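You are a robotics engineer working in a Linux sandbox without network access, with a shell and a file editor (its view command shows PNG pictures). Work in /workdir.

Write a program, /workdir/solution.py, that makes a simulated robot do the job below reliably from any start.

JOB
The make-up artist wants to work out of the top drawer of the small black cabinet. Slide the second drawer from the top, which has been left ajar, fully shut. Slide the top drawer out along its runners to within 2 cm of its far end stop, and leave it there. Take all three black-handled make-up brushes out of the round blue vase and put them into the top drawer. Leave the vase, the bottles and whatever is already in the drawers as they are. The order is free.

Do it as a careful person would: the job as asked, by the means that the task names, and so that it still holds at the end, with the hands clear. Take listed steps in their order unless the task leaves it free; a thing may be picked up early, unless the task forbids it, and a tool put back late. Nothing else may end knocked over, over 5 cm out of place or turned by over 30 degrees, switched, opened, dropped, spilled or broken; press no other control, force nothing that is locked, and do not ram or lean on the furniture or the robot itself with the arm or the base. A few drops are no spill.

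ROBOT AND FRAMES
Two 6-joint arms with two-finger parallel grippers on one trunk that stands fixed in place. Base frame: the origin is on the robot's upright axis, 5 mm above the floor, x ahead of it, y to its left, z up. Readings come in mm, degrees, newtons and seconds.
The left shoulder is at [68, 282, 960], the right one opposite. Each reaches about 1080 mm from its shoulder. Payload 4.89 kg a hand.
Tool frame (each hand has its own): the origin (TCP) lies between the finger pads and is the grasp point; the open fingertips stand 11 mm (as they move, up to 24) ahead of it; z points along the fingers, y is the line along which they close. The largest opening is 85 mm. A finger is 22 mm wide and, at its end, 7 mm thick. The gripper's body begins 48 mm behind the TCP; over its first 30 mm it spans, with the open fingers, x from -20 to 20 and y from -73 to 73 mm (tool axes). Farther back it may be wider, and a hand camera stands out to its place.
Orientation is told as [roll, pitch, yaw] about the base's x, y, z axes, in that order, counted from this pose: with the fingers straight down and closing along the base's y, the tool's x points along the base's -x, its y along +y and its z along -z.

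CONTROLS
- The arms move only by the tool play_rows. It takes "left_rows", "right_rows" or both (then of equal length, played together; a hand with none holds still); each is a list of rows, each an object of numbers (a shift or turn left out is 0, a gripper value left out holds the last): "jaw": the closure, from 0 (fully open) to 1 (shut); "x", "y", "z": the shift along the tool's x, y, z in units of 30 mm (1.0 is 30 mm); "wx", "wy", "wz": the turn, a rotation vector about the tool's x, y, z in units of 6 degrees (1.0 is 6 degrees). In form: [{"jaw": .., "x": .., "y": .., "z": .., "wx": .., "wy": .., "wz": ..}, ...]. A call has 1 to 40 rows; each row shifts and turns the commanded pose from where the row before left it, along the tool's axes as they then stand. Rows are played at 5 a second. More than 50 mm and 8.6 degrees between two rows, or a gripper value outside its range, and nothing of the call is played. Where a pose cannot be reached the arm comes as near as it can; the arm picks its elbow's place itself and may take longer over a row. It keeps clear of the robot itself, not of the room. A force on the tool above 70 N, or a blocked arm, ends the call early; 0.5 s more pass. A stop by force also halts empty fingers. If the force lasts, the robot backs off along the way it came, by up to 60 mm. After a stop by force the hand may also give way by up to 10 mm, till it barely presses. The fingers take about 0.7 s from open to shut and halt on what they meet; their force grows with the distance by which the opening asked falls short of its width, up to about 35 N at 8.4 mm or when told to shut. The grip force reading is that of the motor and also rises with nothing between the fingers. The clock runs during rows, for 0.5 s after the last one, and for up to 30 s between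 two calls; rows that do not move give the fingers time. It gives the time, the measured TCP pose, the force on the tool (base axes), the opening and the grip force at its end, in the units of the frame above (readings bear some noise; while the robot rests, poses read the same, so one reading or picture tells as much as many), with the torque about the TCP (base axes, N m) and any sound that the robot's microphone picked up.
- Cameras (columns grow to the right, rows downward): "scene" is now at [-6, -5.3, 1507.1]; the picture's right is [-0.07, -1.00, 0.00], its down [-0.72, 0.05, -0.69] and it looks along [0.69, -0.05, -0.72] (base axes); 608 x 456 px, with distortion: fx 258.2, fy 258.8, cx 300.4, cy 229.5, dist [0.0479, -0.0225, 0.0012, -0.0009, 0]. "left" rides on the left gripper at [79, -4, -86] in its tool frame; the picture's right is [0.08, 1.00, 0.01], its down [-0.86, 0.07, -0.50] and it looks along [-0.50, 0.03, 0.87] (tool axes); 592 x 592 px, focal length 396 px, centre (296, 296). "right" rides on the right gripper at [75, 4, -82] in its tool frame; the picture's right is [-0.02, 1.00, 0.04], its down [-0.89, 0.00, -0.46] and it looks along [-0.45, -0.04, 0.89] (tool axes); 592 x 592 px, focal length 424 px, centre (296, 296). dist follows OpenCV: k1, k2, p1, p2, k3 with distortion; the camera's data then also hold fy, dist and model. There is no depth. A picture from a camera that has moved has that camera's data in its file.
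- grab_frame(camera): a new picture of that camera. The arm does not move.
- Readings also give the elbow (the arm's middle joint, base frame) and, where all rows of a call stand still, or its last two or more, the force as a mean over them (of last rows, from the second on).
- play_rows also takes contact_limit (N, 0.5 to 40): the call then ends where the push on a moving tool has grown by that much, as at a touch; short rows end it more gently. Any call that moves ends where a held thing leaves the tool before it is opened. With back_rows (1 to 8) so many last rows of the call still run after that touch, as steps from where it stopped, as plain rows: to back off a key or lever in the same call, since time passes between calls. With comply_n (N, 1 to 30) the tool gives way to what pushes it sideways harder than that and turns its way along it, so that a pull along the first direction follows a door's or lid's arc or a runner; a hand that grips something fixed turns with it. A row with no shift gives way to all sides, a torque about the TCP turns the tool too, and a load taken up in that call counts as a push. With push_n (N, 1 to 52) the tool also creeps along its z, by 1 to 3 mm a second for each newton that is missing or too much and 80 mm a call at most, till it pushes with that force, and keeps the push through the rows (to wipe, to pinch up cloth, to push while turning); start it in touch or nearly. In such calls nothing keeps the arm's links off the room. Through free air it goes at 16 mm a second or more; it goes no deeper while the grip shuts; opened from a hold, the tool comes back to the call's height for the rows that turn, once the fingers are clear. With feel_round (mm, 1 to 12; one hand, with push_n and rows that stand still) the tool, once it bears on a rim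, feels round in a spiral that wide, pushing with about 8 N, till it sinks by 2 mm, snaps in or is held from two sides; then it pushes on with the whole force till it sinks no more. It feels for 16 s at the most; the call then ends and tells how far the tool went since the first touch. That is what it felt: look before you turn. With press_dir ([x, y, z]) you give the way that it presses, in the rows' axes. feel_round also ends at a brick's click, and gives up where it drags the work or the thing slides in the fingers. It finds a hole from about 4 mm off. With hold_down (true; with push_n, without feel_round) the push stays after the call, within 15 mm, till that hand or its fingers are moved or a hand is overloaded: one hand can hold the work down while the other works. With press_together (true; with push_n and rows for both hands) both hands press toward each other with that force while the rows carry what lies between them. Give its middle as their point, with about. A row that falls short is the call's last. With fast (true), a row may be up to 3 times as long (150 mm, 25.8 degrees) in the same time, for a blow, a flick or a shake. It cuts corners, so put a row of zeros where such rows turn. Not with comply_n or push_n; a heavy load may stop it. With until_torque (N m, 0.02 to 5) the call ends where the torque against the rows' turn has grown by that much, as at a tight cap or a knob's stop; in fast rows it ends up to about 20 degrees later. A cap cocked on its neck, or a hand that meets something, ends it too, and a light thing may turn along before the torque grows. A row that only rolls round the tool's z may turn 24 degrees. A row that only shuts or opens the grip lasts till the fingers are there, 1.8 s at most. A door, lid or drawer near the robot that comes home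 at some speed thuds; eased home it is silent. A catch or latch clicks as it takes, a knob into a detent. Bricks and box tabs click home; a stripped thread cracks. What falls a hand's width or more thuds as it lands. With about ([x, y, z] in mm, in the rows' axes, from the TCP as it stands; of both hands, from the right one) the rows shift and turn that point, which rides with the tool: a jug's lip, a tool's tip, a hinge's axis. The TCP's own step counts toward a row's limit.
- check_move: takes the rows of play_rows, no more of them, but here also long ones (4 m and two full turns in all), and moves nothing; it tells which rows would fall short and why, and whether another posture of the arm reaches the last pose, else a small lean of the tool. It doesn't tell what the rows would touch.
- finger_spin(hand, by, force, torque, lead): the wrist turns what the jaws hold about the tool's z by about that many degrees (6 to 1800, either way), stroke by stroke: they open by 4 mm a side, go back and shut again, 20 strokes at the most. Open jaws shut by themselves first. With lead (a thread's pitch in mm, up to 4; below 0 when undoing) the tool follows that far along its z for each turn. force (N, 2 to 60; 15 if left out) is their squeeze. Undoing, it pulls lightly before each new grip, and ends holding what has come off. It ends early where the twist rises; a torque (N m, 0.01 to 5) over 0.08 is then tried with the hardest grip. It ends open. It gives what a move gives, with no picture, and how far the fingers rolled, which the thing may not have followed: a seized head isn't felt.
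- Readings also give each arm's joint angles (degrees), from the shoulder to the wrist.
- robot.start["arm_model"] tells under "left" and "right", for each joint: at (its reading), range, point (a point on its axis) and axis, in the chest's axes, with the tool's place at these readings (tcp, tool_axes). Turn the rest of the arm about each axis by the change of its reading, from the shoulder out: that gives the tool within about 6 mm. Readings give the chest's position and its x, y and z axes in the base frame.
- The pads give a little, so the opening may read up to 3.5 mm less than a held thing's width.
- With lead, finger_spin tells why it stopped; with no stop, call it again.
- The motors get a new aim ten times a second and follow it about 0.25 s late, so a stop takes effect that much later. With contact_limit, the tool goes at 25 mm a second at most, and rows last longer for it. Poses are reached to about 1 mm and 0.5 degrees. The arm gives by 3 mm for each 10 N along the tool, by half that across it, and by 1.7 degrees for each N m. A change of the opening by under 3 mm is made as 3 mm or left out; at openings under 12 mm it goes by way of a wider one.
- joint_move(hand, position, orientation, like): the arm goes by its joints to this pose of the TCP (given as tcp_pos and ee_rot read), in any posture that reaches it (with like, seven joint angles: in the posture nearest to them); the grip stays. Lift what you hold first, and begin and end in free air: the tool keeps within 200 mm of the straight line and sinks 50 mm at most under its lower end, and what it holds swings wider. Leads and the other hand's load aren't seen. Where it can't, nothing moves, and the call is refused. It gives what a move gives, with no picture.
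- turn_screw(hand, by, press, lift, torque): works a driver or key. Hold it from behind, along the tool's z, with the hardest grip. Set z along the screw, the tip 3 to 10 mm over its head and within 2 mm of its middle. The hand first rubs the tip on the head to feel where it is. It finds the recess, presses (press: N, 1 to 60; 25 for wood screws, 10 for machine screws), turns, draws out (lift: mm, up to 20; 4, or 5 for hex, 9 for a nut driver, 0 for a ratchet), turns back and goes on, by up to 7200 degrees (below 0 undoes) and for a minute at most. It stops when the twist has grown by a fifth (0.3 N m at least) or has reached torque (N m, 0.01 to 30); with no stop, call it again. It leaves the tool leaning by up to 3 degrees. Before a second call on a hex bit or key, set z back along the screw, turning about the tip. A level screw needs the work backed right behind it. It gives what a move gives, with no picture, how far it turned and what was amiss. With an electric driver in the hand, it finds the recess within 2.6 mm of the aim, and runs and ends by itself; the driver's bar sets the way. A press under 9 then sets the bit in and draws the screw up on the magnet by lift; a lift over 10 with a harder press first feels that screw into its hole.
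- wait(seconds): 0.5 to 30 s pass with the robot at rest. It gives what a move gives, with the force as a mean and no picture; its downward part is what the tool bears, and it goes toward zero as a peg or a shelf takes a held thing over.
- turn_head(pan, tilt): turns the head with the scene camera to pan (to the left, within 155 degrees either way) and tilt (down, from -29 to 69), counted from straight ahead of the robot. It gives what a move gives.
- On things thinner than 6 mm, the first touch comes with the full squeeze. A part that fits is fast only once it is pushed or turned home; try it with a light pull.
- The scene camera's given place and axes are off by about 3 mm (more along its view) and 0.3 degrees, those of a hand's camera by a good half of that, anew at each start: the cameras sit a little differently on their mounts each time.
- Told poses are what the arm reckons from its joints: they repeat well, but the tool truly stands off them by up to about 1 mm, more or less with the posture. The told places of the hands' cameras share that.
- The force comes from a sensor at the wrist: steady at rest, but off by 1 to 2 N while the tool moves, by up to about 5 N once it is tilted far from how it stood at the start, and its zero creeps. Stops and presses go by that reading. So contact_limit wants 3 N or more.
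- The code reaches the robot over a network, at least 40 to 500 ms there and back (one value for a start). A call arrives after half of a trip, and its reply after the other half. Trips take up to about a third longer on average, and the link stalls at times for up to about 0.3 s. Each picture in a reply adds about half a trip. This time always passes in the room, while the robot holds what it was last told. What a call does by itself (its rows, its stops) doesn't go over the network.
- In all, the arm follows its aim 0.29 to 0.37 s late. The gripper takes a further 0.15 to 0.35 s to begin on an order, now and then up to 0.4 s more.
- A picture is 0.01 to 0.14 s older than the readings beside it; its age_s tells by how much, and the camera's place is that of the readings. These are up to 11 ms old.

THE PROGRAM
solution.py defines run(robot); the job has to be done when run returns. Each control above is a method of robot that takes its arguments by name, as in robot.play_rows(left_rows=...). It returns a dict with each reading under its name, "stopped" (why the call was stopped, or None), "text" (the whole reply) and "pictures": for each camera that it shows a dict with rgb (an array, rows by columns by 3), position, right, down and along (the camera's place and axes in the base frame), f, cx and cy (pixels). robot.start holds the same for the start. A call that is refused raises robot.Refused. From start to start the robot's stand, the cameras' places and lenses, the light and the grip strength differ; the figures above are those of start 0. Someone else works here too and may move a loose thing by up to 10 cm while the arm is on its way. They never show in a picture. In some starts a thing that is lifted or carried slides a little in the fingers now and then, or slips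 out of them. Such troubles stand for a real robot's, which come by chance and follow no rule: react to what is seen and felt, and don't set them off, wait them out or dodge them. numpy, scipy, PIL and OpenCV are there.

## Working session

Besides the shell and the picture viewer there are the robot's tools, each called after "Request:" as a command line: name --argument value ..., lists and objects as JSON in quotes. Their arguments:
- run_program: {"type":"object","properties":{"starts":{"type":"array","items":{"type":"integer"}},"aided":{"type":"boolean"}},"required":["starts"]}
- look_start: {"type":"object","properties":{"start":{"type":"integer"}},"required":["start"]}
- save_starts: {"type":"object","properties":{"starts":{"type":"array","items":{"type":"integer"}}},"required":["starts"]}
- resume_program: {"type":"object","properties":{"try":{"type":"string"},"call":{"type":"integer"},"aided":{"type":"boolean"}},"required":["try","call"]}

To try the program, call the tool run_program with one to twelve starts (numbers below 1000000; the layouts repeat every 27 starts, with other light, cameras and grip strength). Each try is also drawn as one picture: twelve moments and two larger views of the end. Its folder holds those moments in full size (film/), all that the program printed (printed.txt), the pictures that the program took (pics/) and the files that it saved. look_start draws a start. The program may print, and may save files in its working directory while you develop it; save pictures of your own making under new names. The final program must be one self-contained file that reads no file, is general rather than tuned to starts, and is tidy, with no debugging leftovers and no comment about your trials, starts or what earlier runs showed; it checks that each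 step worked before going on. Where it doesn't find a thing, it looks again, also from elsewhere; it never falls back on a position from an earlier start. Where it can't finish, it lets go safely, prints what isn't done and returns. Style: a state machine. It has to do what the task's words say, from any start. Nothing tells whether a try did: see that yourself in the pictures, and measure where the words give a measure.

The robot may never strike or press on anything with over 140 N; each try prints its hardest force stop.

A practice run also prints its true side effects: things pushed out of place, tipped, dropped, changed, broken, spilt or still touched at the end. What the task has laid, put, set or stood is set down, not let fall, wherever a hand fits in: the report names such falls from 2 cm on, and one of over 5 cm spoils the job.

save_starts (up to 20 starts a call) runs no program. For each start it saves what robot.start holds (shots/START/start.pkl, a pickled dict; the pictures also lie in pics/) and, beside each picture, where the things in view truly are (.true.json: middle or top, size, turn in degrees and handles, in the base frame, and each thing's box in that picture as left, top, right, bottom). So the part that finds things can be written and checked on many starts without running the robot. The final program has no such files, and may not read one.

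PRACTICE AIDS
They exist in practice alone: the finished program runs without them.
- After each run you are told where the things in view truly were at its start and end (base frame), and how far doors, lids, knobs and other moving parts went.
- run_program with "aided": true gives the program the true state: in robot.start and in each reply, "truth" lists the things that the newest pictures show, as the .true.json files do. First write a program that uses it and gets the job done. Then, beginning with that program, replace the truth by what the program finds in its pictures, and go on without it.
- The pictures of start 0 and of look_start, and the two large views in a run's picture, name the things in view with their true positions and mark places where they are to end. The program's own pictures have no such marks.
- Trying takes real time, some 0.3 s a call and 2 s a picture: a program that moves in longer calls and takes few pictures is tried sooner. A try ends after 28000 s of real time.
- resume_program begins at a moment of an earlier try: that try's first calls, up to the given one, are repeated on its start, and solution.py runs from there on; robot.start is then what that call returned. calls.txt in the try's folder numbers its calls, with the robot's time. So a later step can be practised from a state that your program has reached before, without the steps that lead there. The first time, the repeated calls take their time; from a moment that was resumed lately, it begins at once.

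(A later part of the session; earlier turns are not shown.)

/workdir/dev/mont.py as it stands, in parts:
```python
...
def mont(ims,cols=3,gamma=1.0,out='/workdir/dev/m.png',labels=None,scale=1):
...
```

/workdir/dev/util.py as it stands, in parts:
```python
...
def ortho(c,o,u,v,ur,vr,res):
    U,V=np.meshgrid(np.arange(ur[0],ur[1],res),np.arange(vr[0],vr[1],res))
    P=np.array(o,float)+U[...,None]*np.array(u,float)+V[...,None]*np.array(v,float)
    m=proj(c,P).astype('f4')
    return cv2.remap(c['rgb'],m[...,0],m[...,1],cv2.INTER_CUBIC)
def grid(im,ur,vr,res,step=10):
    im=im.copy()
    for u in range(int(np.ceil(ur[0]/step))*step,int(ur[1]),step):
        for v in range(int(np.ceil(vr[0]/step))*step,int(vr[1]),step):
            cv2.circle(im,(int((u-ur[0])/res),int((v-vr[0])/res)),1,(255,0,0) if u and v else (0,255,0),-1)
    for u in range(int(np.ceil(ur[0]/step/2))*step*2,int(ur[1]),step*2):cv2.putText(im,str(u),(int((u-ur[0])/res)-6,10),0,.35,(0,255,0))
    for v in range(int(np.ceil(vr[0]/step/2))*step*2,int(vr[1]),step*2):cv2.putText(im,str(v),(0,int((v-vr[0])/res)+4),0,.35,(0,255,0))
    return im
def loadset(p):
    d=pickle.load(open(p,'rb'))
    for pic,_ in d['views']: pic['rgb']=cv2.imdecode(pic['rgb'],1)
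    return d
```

```bash
cd /workdir && cat dev/aided.py && cat dev/util.py dev/mont.py dev/truth.py && ls runs runs/009_start27
```

```text
import pickle, time, json
class View:
    def __init__(s,picture,fingers=()):
        s.picture,s.fingers=picture,fingers
class Spy:
    def __init__(s,robot):
        s.r=robot;s.start=robot.start;s.Refused=robot.Refused;s.T={};s.B=[];s.note(robot.start)
    def note(s,r):
        for t in r.get('truth') or []:
            if 'brush' not in t['name']: s.T[t['name']]=t
            elif all(length(np.array(t['centre'])-b['centre'])>4 for b in s.B): s.B.append(t)
    def __getattr__(s,n):
        def f(**k):
            r=getattr(s.r,n)(**k)
            if n=='grab_frame': s.note(r)
            if r.get('stopped'): print('   STOP',r['time_s'],r['stopped'][:150])
            return r
        return f
def tb(t):
    return Brush(np.array(t['centre']),direction(t['yaw'],90-t['tilt']))
def run(robot):
    spy=Spy(robot);rig=Rig(spy);L,R=Arm(rig,'left'),Arm(rig,'right');sets=[]
    def save(tag,views,**k):
        views=[v for v in views if v]
        print(tag,'t',rig.readings['time_s'],len(views),'views',[(b['centre'],b['yaw'],b['tilt']) for b in spy.B])
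        pickle.dump(dict(views=[({**v.picture,'rgb':cv2.imencode('.png',v.picture['rgb'])[1]},v.fingers) for v in views],T=dict(spy.T),B=list(spy.B),**k),open('set%02d_%s.pkl'%(len(sets),tag),'wb'));sets.append(tag)
    rig.call('turn_head',pan=5,tilt=48)
    for a in (L,R): a.travel(a.rest,None)
    vs=[View(rig.picture('scene'))]
    aim=np.array([680.,80,720])
    vs+=[L.look_from(np.array([330.,300,1180]),aim,None),R.look_from(np.array([300.,-200,980]),aim-70*UP,None)]
    save('cabinet',vs)
    R.travel(R.rest,None)
    t=spy.T['black cabinet top drawer'];t2=spy.T['black cabinet second drawer']
    a=np.array(t['centre'])-t2['handles'][0]
    cab=Cabinet(t['handles'][0],np.degrees(np.arctan2(a[1],a[0])),[0,t2['now']])
    keep=[(CARCASS[0],CARCASS[1],(TOP_Z,TOP_Z+HEADROOM))]
    for level in (1,0):
        ob=Obstacles(cab,boxes=keep);h=cab.handle(level)
        save('handle%d'%level,[L.look_from(h+d*direction(cab.yaw+az,el),h,ob) for az,el,d in((175,62,280),(135,22,250))],level=level)
        A,way,g=plan_slide([L,R],cab,level,-10 if level else 312,ob);print('slide',A.side,g.R[:,2])
        A.grip(BAR_OPENING);A.follow(way)
        A.play([g],10,contact_limit=8);A.grip(0);print('grip',A.opening,A.reading('force'))
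        p0=A.pose
        ax=direction(cab.yaw+2,0)
        A.play([shifted(p0,ax*(cab.out[1]+20 if level else -320))],10,contact_limit=20,comply_n=6)
        print('slid',((A.pose.p-p0.p)@cab.axes).round(1),np.degrees(turn_between(p0.R,A.pose.R)).round(1),A.opening,A.reading('force'),rig.readings['time_s'])
        cab.out[level]=0 if level else 300
        A.grip(BAR_OPENING);A.follow([backed(A.pose,25)]);A.follow([shifted(A.pose,40*UP-cab.axes[:,0]*(50 if level else 5))])
        if level==0:A.follow([shifted(A.pose,120*UP)])
        A.grip(85)
    ob=Obstacles(cab,boxes=keep)
    def drawer_views(ob):
        m=cab.to_base((-100,0,-70))
        return [R.look_from(m+d*direction(cab.yaw+az,el),m,ob) for az,el,d in((130,68,400),(250,68,400))]
    L.travel(L.rest,ob)
    save('drawer',[View(rig.picture('scene'))]+drawer_views(ob))
    def vase():
        return Solid(np.array(spy.T['globe vase']['centre'])-37*UP,VASE_PROFILE)
    def solids():
        return [vase()]+[Solid(np.r_[t['centre'][:2],t['foot_top_z'][0]],bottle_profile(t['size'][0]/2,t['size'][2]) if 'bottle' in n else np.array([(0,max(t['size'][:2])/2),(t['size'][2],max(t['size'][:2])/2)])) for n,t in spy.T.items() if 'foot_top_z' in t and 'vase' not in n and t['centre'][2]>cab.floor_z]
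    m=cab.to_base((150,-60,TOP_Z+100))
    save('top',[R.look_from(m+d*direction(cab.yaw+az,el),m,ob) for az,el,d in((150,40,450),(195,30,450),(230,45,450),(262,30,450))])
    print({n:(t['centre'],t['size']) for n,t in spy.T.items() if 'foot_top_z' in t and 'bottle' not in n})
    lying=[];put=[Brush(np.zeros(3),np.array([0,1.,0]))]
    for n in range(5):
        spy.B=[]
        m=vase().foot+95*UP;ob=Obstacles(cab,solids()+[Solid(vase().foot,np.array([(0,60),(160,60)]))])
        save('vase',[R.look_from(m+d*direction(cab.yaw+az,el),m,ob) for az,el,d in((265,52,290),(220,62,290),(180,55,290),(140,55,310))])
        B=[tb(b) for b in spy.B if b['centre'][2]>cab.top_z+40]
        if not B:break
        ow=lambda b:Obstacles(cab,solids(),[x for x in B+lying if x is not b])
        t0=time.time();pk=plan_pick([R,L],B,vase(),cab,ow)
        if not pk:print('NO PICK');break
        A=pk.arm;held=held_as(pk.brush,pk.grasp);z=pk.grasp.R[:,2]
        print('pick',A.side,pk.brush.centre,'heading %.0f tilt %.0f'%(np.degrees(np.arctan2(z[1],z[0])),np.degrees(np.arccos(-z[2]))),'held',held.centre.round(),held.axis.round(2),'gap',ow(pk.brush).clearance(stacked([pk.grasp]),hand_points(BRUSH_OPENING)),'plan s',round(time.time()-t0,1))
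        if A is L:R.travel(R.rest,ow(None))
        A.grip(BRUSH_OPENING);A.follow(pk.way);A.follow(pk.way[-1:]);spy.B=[]
        save('near',[A.look()],pose=tuple(A.pose),brush=tuple(pk.brush),opening=A.opening)
        A.play([pk.grasp],8,contact_limit=5);print('at',(A.pose.p-pk.grasp.p).round(1),A.reading('force'))
        A.grip(0);print('grip',A.opening,A.reading('force'));v1=A.look()
        try:
            A.follow([pk.lift],12);print('lift',A.opening,A.reading('force'));spy.B=[]
            save('held',[v1,A.look(),View(rig.picture('scene'))],pose=tuple(A.pose),held=tuple(held))
            w=plan_carry(A,held,cab,ow(pk.brush))
            A.follow(w,25,6);spy.B=[]
            save('over',[A.look(),View(rig.picture('scene'))],pose=tuple(A.pose),held=tuple(held))
            print('expect',placed(A.pose,held.centre[None]).round(),A.opening)
            A.play([shifted(A.pose,-35*UP)],4,contact_limit=4);print('touch',(A.pose.p-w[-1].p).round(1),A.reading('force'),A.opening)
            put.append(Brush(placed(A.pose,held.centre[None])[0],A.pose.R@held.axis));A.follow([shifted(A.pose,1.5*UP)]);A.grip(RELEASE_OPENING);A.follow([shifted(A.pose,60*UP)],15);spy.B=[]
            save('laid',[A.look()])
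            A.follow([shifted(A.pose,170*UP)])
        except Setback as e:
            print('SETBACK',e,A.opening);spy.B=[];save('lost',[A.look(),View(rig.picture('scene'))]);A.follow([shifted(A.pose,60*UP)])
        A.grip(85)
        if A is L:L.travel(L.rest,ow(pk.brush))
        spy.B=[];save('drawer',drawer_views(ow(pk.brush)))
        lying=[Brush(np.array(b['centre']),min(put,key=lambda q:length(q.centre-b['centre'])).axis) for b in spy.B if b['centre'][2]<cab.top_z-40]
    R.travel(R.rest,ob)
    print(' '*3000)
import numpy as np,json,cv2,glob,os,pickle
from PIL import Image
from mont import mont
np.set_printoptions(precision=1,suppress=True,linewidth=200)
def load(p):
    p=p.replace('.png','')
    c=json.load(open(p+'.json'))
    for k in('position','right','down','along','dist'):
        if k in c:c[k]=np.array(c[k],float)
    c['rgb']=np.array(Image.open(p+'.png').convert('RGB'));return c
def proj(c,P):
    q=(np.asarray(P,float)-c['position'])@np.array([c['right'],c['down'],c['along']]).T
    x,y=q[...,0]/q[...,2],q[...,1]/q[...,2]
    if 'dist' in c:
        k1,k2,p1,p2,k3=c['dist'];r=x*x+y*y;g=1+k1*r+k2*r*r+k3*r**3
        x,y=x*g+2*p1*x*y+p2*(r+2*x*x),y*g+p1*(r+2*y*y)+2*p2*x*y
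    return np.stack([c['cx']+c['f']*x,c['cy']+c.get('fy',c['f'])*y],-1)
def ortho(c,o,u,v,ur,vr,res):
    U,V=np.meshgrid(np.arange(ur[0],ur[1],res),np.arange(vr[0],vr[1],res))
    P=np.array(o,float)+U[...,None]*np.array(u,float)+V[...,None]*np.array(v,float)
    m=proj(c,P).astype('f4')
    return cv2.remap(c['rgb'],m[...,0],m[...,1],cv2.INTER_CUBIC)
def grid(im,ur,vr,res,step=10):
    im=im.copy()
    for u in range(int(np.ceil(ur[0]/step))*step,int(ur[1]),step):
        for v in range(int(np.ceil(vr[0]/step))*step,int(vr[1]),step):
            cv2.circle(im,(int((u-ur[0])/res),int((v-vr[0])/res)),1,(255,0,0) if u and v else (0,255,0),-1)
    for u in range(int(np.ceil(ur[0]/step/2))*step*2,int(ur[1]),step*2):cv2.putText(im,str(u),(int((u-ur[0])/res)-6,10),0,.35,(0,255,0))
    for v in range(int(np.ceil(vr[0]/step/2))*step*2,int(vr[1]),step*2):cv2.putText(im,str(v),(0,int((v-vr[0])/res)+4),0,.35,(0,255,0))
    return im
def loadset(p):
    d=pickle.load(open(p,'rb'))
    for pic,_ in d['views']: pic['rgb']=cv2.imdecode(pic['rgb'],1)
    return d
import sys,numpy as np
from PIL import Image,ImageDraw
def mont(ims,cols=3,gamma=1.0,out='/workdir/dev/m.png',labels=None,scale=1):
    ims=[Image.open(i).convert('RGB') if isinstance(i,str) else Image.fromarray(i) if isinstance(i,np.ndarray) else i for i in ims]
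    if scale!=1: ims=[i.resize((int(i.width*scale),int(i.height*scale)),Image.LANCZOS) for i in ims]
    w=max(i.width for i in ims);h=max(i.height for i in ims)
    W=Image.new('RGB',(w*min(cols,len(ims)),h*((len(ims)+cols-1)//cols)))
    for k,i in enumerate(ims): W.paste(i,(w*(k%cols),h*(k//cols)))
    W=Image.fromarray((255*(np.array(W)/255.)**gamma).astype('uint8'))
    if labels:
        d=ImageDraw.Draw(W)
        for k,l in enumerate(labels): d.text((w*(k%cols)+3,h*(k//cols)+3),str(l),fill=(0,255,0))
    W.save(out)
if __name__=='__main__':
    mont(sys.argv[3:],int(sys.argv[1]),float(sys.argv[2]),labels=[a.split('/')[-1] for a in sys.argv[3:]])
import json,numpy as np,glob
def things(s):
    seen={}
    for c in ['scene','left','right']:
        for t in json.load(open(f'/workdir/shots/{s}/pics/000_{c}.true.json'))['things']:
            seen[(t['name'],tuple(t['centre']))]=t
    return list(seen.values())
def frame(T):
    t=[t for t in T if t['name']=='black cabinet top drawer'][0]
    h=np.array(t['handles'][0]);a=np.array(t['centre'])-h;a[2]=0;a/=np.linalg.norm(a)
    return h+a*t['now'],np.array([a,np.cross([0,0,1],a),[0,0,1]]).T
def vase(T):
    v=[t for t in T if 'vase' in t['name']]
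    if v:return np.array(v[0]['centre'])-[0,0,37]
    return np.mean([t['centre'] for t in T if 'brush' in t['name']],0)-[0,0,76]
STARTS=sorted(int(p.split('/')[-1]) for p in glob.glob('/workdir/shots/*'))
if __name__=='__main__':
  for s in sorted(STARTS,key=lambda s:(s%27,s)):
    T=things(s);h,A=frame(T);v=vase(T)
    print(s,h.astype(int),round(np.degrees(np.arctan2(A[1,0],A[0,0]))),'vase',((v-h)@A).round().astype(int),' '.join('%s(%d,%d h%d)'%(t['name'][:3],*((t['centre']-v)@A)[:2],t['size'][2]) for t in sorted(T,key=lambda t:t['name']) if t['name'][:3] in('mou','sca','smo','vol','tex')),[t['tilt'] for t in T if 'brush' in t['name']])
runs:
002_start0
003_start0
005_start9
006_start9
007_start2
008_start9
009_start27
009_start28
009_start29
009_start30
009_start31
009_start32
009_start33
009_start34
009_start35
009_start37
009_start38
009_start39

runs/009_start27:
calls.txt
film
film.png
pics
printed.txt
set00_cabinet.pkl
set01_handle1.pkl
set02_handle0.pkl
set03_drawer.pkl
set04_top.pkl
set05_vase.pkl
set06_near.pkl
set07_held.pkl
set08_over.pkl
set09_laid.pkl
set10_drawer.pkl
set11_vase.pkl
set12_near.pkl
set13_held.pkl
set14_over.pkl
set15_laid.pkl
set16_drawer.pkl
set17_vase.pkl
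set18_near.pkl
set19_held.pkl
set20_over.pkl
set21_laid.pkl
set22_drawer.pkl
set23_vase.pkl
solution.py
```

```bash
cd /workdir/dev && cat > show.py <<'E'
import sys
from util import *
ims=[];lab=[]
for p in sys.argv[3:]:
    for f in sorted(glob.glob('/workdir/runs/'+p)):
        d=loadset(f)
        for v,_ in d['views']: ims.append(v['rgb']);lab.append(f.split('runs/')[1])
mont(ims,int(sys.argv[1]),0.7,labels=lab,scale=float(sys.argv[2]))
E
python show.py 4 0.8 009_start27/set00* 009_start27/set01* 009_start27/set02*; grep -A3 -B3 STOP ../runs/009_start32/printed.txt | cut -c1-250 | head -30; python - <<'E'
import sys;sys.path.insert(0,'/workdir/dev')
from util import *
d=loadset('/workdir/runs/009_start27/set00_cabinet.pkl')
print({k:(v if k!='rgb' else v.shape) for k,v in d['views'][0][0].items()})
print({k:(v if k!='rgb' else v.shape) for k,v in d['views'][1][0].items()})
for t in d['T'].values():print(t)
E
```

```text
handle1 t 22.8 1 views [([737.0, -6.0, 951.0], -170.0, 9), ([766.0, 19.0, 951.0], 64.0, 9), ([773.0, -19.0, 951.0], -50.0, 9)]
slide left [ 0.7067596   0.02215547 -0.70710678]
grip 9.6 [-0.4  0.3  2.5]
   STOP 40.0 stopped in row 13 (left hand): the force on the tool changed by as much as was asked; the commanded pose now lies on the row's line, as far along as t
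slid [127.5   1.2  -0.3] [ 0.5 -4.9  0.5] 9.6 [15.3 -0.8 -1.2] 40.0
handle0 t 56.9 2 views [([737.0, -6.0, 951.0], -170.0, 9), ([766.0, 19.0, 951.0], 64.0, 9), ([773.0, -19.0, 951.0], -50.0, 9)]
slide left [ 0.7067596   0.02215547 -0.70710678]
grip 9.6 [ 0.7 -1.9 -1.7]
   STOP 68.2 stopped in row 2 (left hand): the force on the tool changed by as much as was asked; the commanded pose now lies on the row's line, as far along as th
slid [-1.  -0.2 -0.1] [-0.4 -0.   0. ] 9.6 [ 5.4 -1.4 -1.9] 68.2
drawer t 89.5 3 views [([737.0, -6.0, 951.0], -170.0, 9), ([766.0, 19.0, 951.0], 64.0, 9), ([773.0, -19.0, 951.0], -50.0, 9)]
top t 105.9 4 views [([737.0, -6.0, 951.0], -170.0, 9), ([766.0, 19.0, 951.0], 64.0, 9), ([773.0, -19.0, 951.0], -50.0, 9)]
{'position': array([  -7.6,    6.9, 1504.8]), 'right': array([ 0.1, -1. ,  0. ]), 'down': array([-0.7, -0.1, -0.7]), 'along': array([ 0.7,  0.1, -0.7]), 'f': 230.8, 'cx': 306.4, 'cy': 227.4, 'fy': 230.6, 'dist': array([ 0., -0.,  0., -0.,  0.]), 'model': 'radial', 'age_s': 0.12, 'rgb': (456, 608, 3)}
{'position': array([ 329.6,  300.3, 1180.1]), 'right': array([ 0. ,  0.9, -0.4]), 'down': array([0.7, 0.3, 0.7]), 'along': array([ 0.7, -0.3, -0.6]), 'f': 338.9, 'cx': 296.0, 'cy': 296.0, 'age_s': 0.109, 'rgb': (592, 592, 3)}
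{'name': 'black cabinet second drawer', 'centre': [778.0, 124.0, 523.0], 'handles': [[588.0, 129.0, 572.0]], 'moves': 'slides', 'axis': [-1.0, 0.03, 0.0], 'now': 96.2, 'shut_open': [0.0, 300.0]}
{'name': 'black cabinet top drawer', 'centre': [875.0, 121.0, 712.0], 'handles': [[684.0, 126.0, 761.0]], 'moves': 'slides', 'axis': [-1.0, 0.03, 0.0], 'now': 0.0, 'shut_open': [0.0, 300.0]}
{'name': 'smoothing lotion bottle', 'centre': [829.0, 252.0, 958.0], 'size': [45.0, 45.0, 192.0], 'yaw': 86.0, 'tilt': 0, 'foot_top_z': [862.0, 1054.0]}
{'name': 'mousse bottle', 'centre': [737.0, -35.0, 924.0], 'size': [38.0, 38.0, 125.0], 'yaw': -42.0, 'tilt': 0, 'foot_top_z': [862.0, 987.0]}
{'name': 'inside of the black cabinet top drawer', 'top': [942.0, 119.0, 660.0], 'size': [380.0, 340.0], 'yaw': -2.0}
{'name': 'globe vase', 'centre': [805.0, -15.0, 899.0], 'size': [92.0, 90.0, 74.0], 'yaw': 6.0, 'tilt': 0, 'foot_top_z': [862.0, 936.0]}
```

View /workdir/dev/m.png

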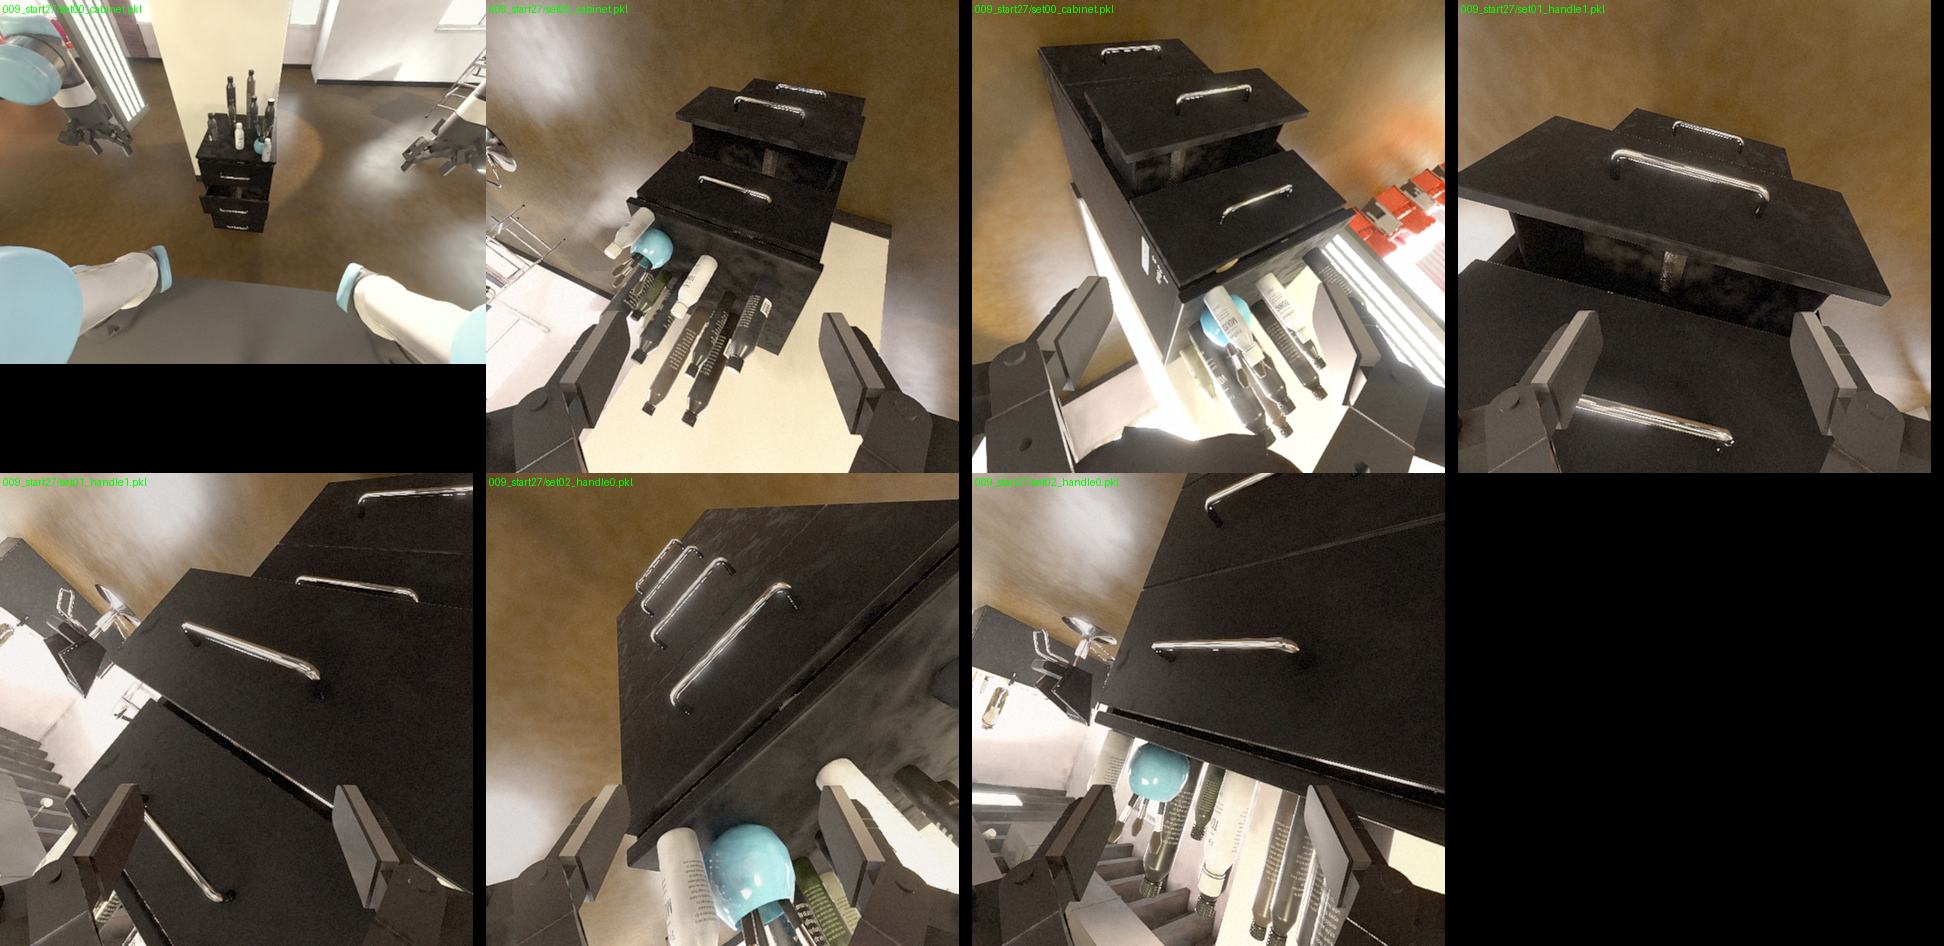

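```bash
cd /workdir/dev && python show.py 4 0.85 009_start27/set04* 009_start27/set05* 009_start31/set04* 009_start31/set05*
```

```text
(no output)
```

View /workdir/dev/m.png

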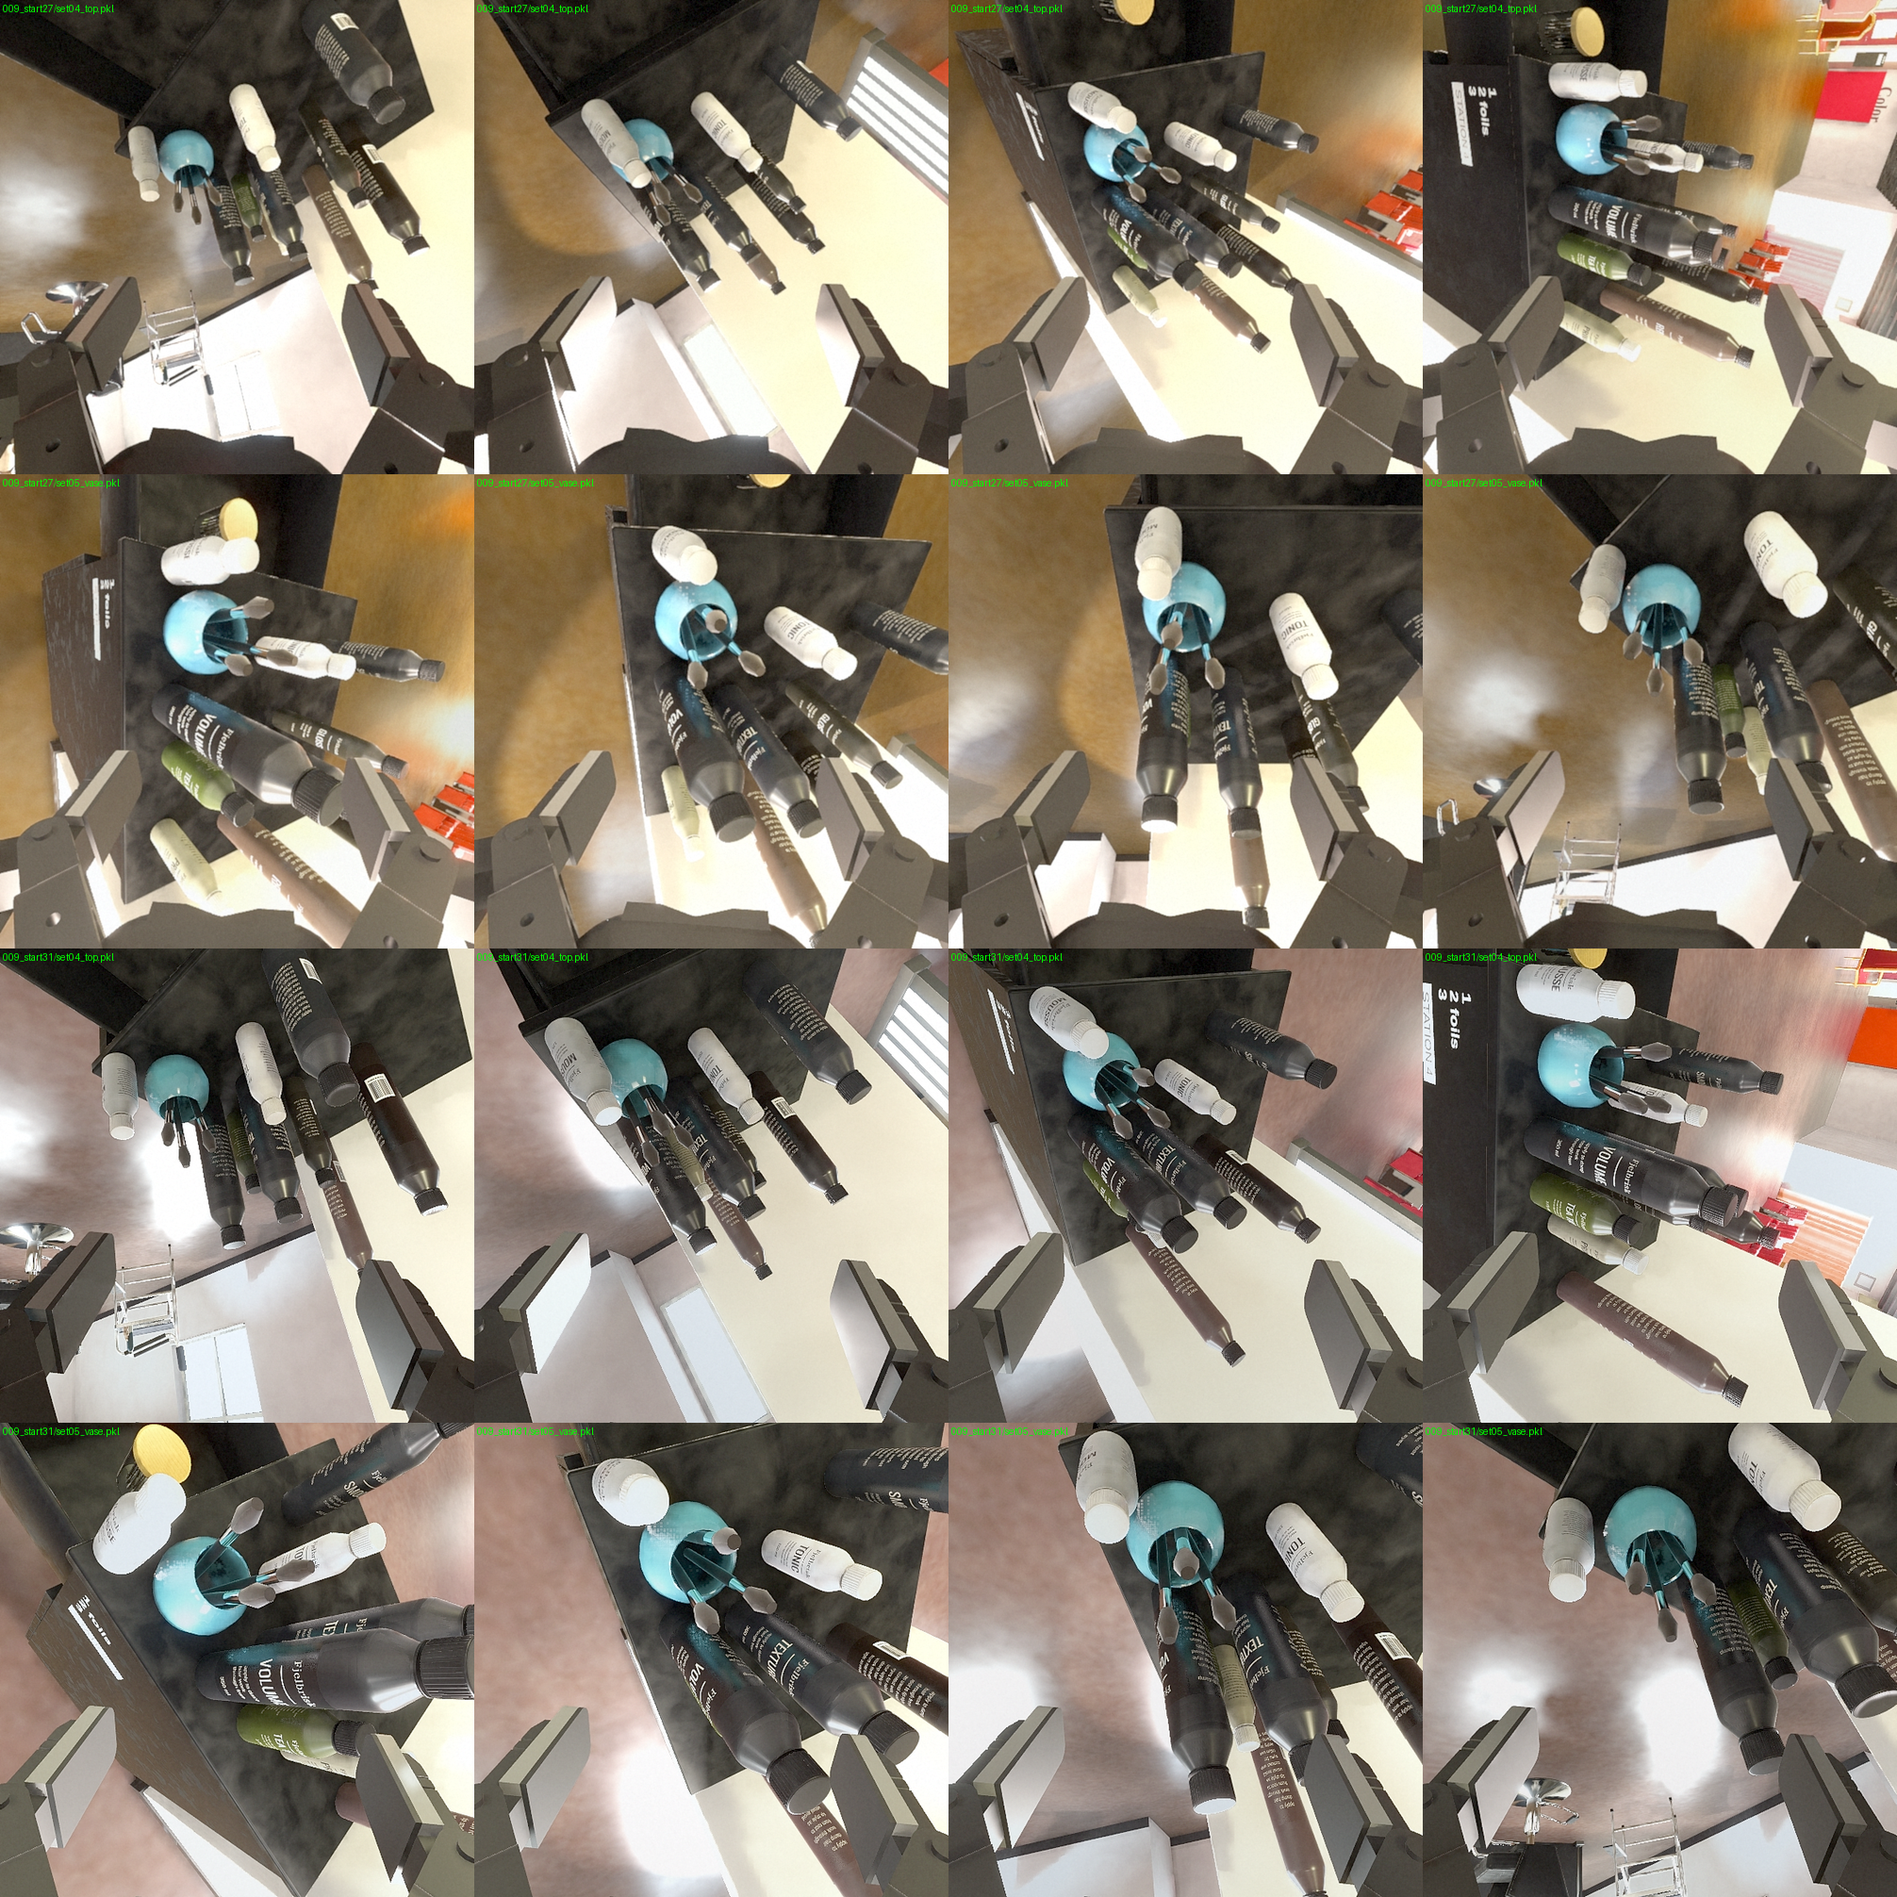

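```bash
cd /workdir/dev && cat > prof.py <<'E'
from util import *
ims=[];lab=[]
for s in (27,31):
    d=loadset(f'/workdir/runs/009_start{s}/set04_top.pkl');d2=loadset(f'/workdir/runs/009_start{s}/set05_vase.pkl');c=loadset(f'/workdir/runs/009_start{s}/set02_handle0.pkl')
    for n,t in d2['T'].items():
        if 'bottle' in n: print(s,n,t['centre'],t['size'])
    for n,k in (('mousse',3),('scalp',1),('smoothing',1),('volume',0),('texture',1)):
        t=[t for m,t in d2['T'].items() if m.startswith(n)][0]
        v=d['views'][k][0];o=np.r_[t['centre'][:2],t['foot_top_z'][1]]
        u=np.cross(o-v['position'],[0,0,1]);u/=np.linalg.norm(u)
        ims.append(grid(ortho(v,o,u,[0,0,-1],(-35,35),(-20,100),0.25),(-35,35),(-20,100),0.25));lab.append('\n'+n+str(t['size']))
mont(ims,5,0.6,labels=lab)
E
python prof.py
```

```text
27 smoothing lotion bottle [829.0, 252.0, 958.0] [45.0, 45.0, 192.0]
27 mousse bottle [737.0, -35.0, 924.0] [38.0, 38.0, 125.0]
27 scalp tonic bottle [829.0, 112.0, 934.0] [42.0, 42.0, 145.0]
27 gloss serum bottle [943.0, 165.0, 968.0] [36.0, 36.0, 212.0]
27 volume lotion bottle [895.0, -40.0, 983.0] [52.0, 52.0, 243.0]
27 texture lotion bottle [943.0, 45.0, 979.0] [49.0, 49.0, 235.0]
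27 tea tree lotion bottle [967.0, -32.0, 937.0] [41.0, 41.0, 151.0]
27 hair rinse bottle [1062.0, 182.0, 1002.0] [54.0, 54.0, 279.0]
27 hair primer bottle [1086.0, -48.0, 940.0] [39.0, 39.0, 156.0]
27 repair treatment bottle [1111.0, 73.0, 1012.0] [51.0, 51.0, 300.0]
31 smoothing lotion bottle [730.0, 285.0, 964.0] [47.0, 47.0, 211.0]
31 mousse bottle [715.0, 37.0, 918.0] [43.0, 43.0, 119.0]
31 scalp tonic bottle [797.0, 203.0, 933.0] [40.0, 40.0, 148.0]
31 hair rinse bottle [950.0, 316.0, 996.0] [53.0, 53.0, 274.0]
31 texture lotion bottle [877.0, 158.0, 980.0] [54.0, 54.0, 242.0]
31 gloss serum bottle [932.0, 207.0, 956.0] [39.0, 39.0, 194.0]
31 volume lotion bottle [866.0, 75.0, 985.0] [51.0, 51.0, 252.0]
31 tea tree lotion bottle [936.0, 94.0, 935.0] [45.0, 45.0, 153.0]
31 hair primer bottle [990.0, 134.0, 935.0] [42.0, 42.0, 152.0]
31 repair treatment bottle [1117.0, 181.0, 1016.0] [48.0, 48.0, 315.0]
```

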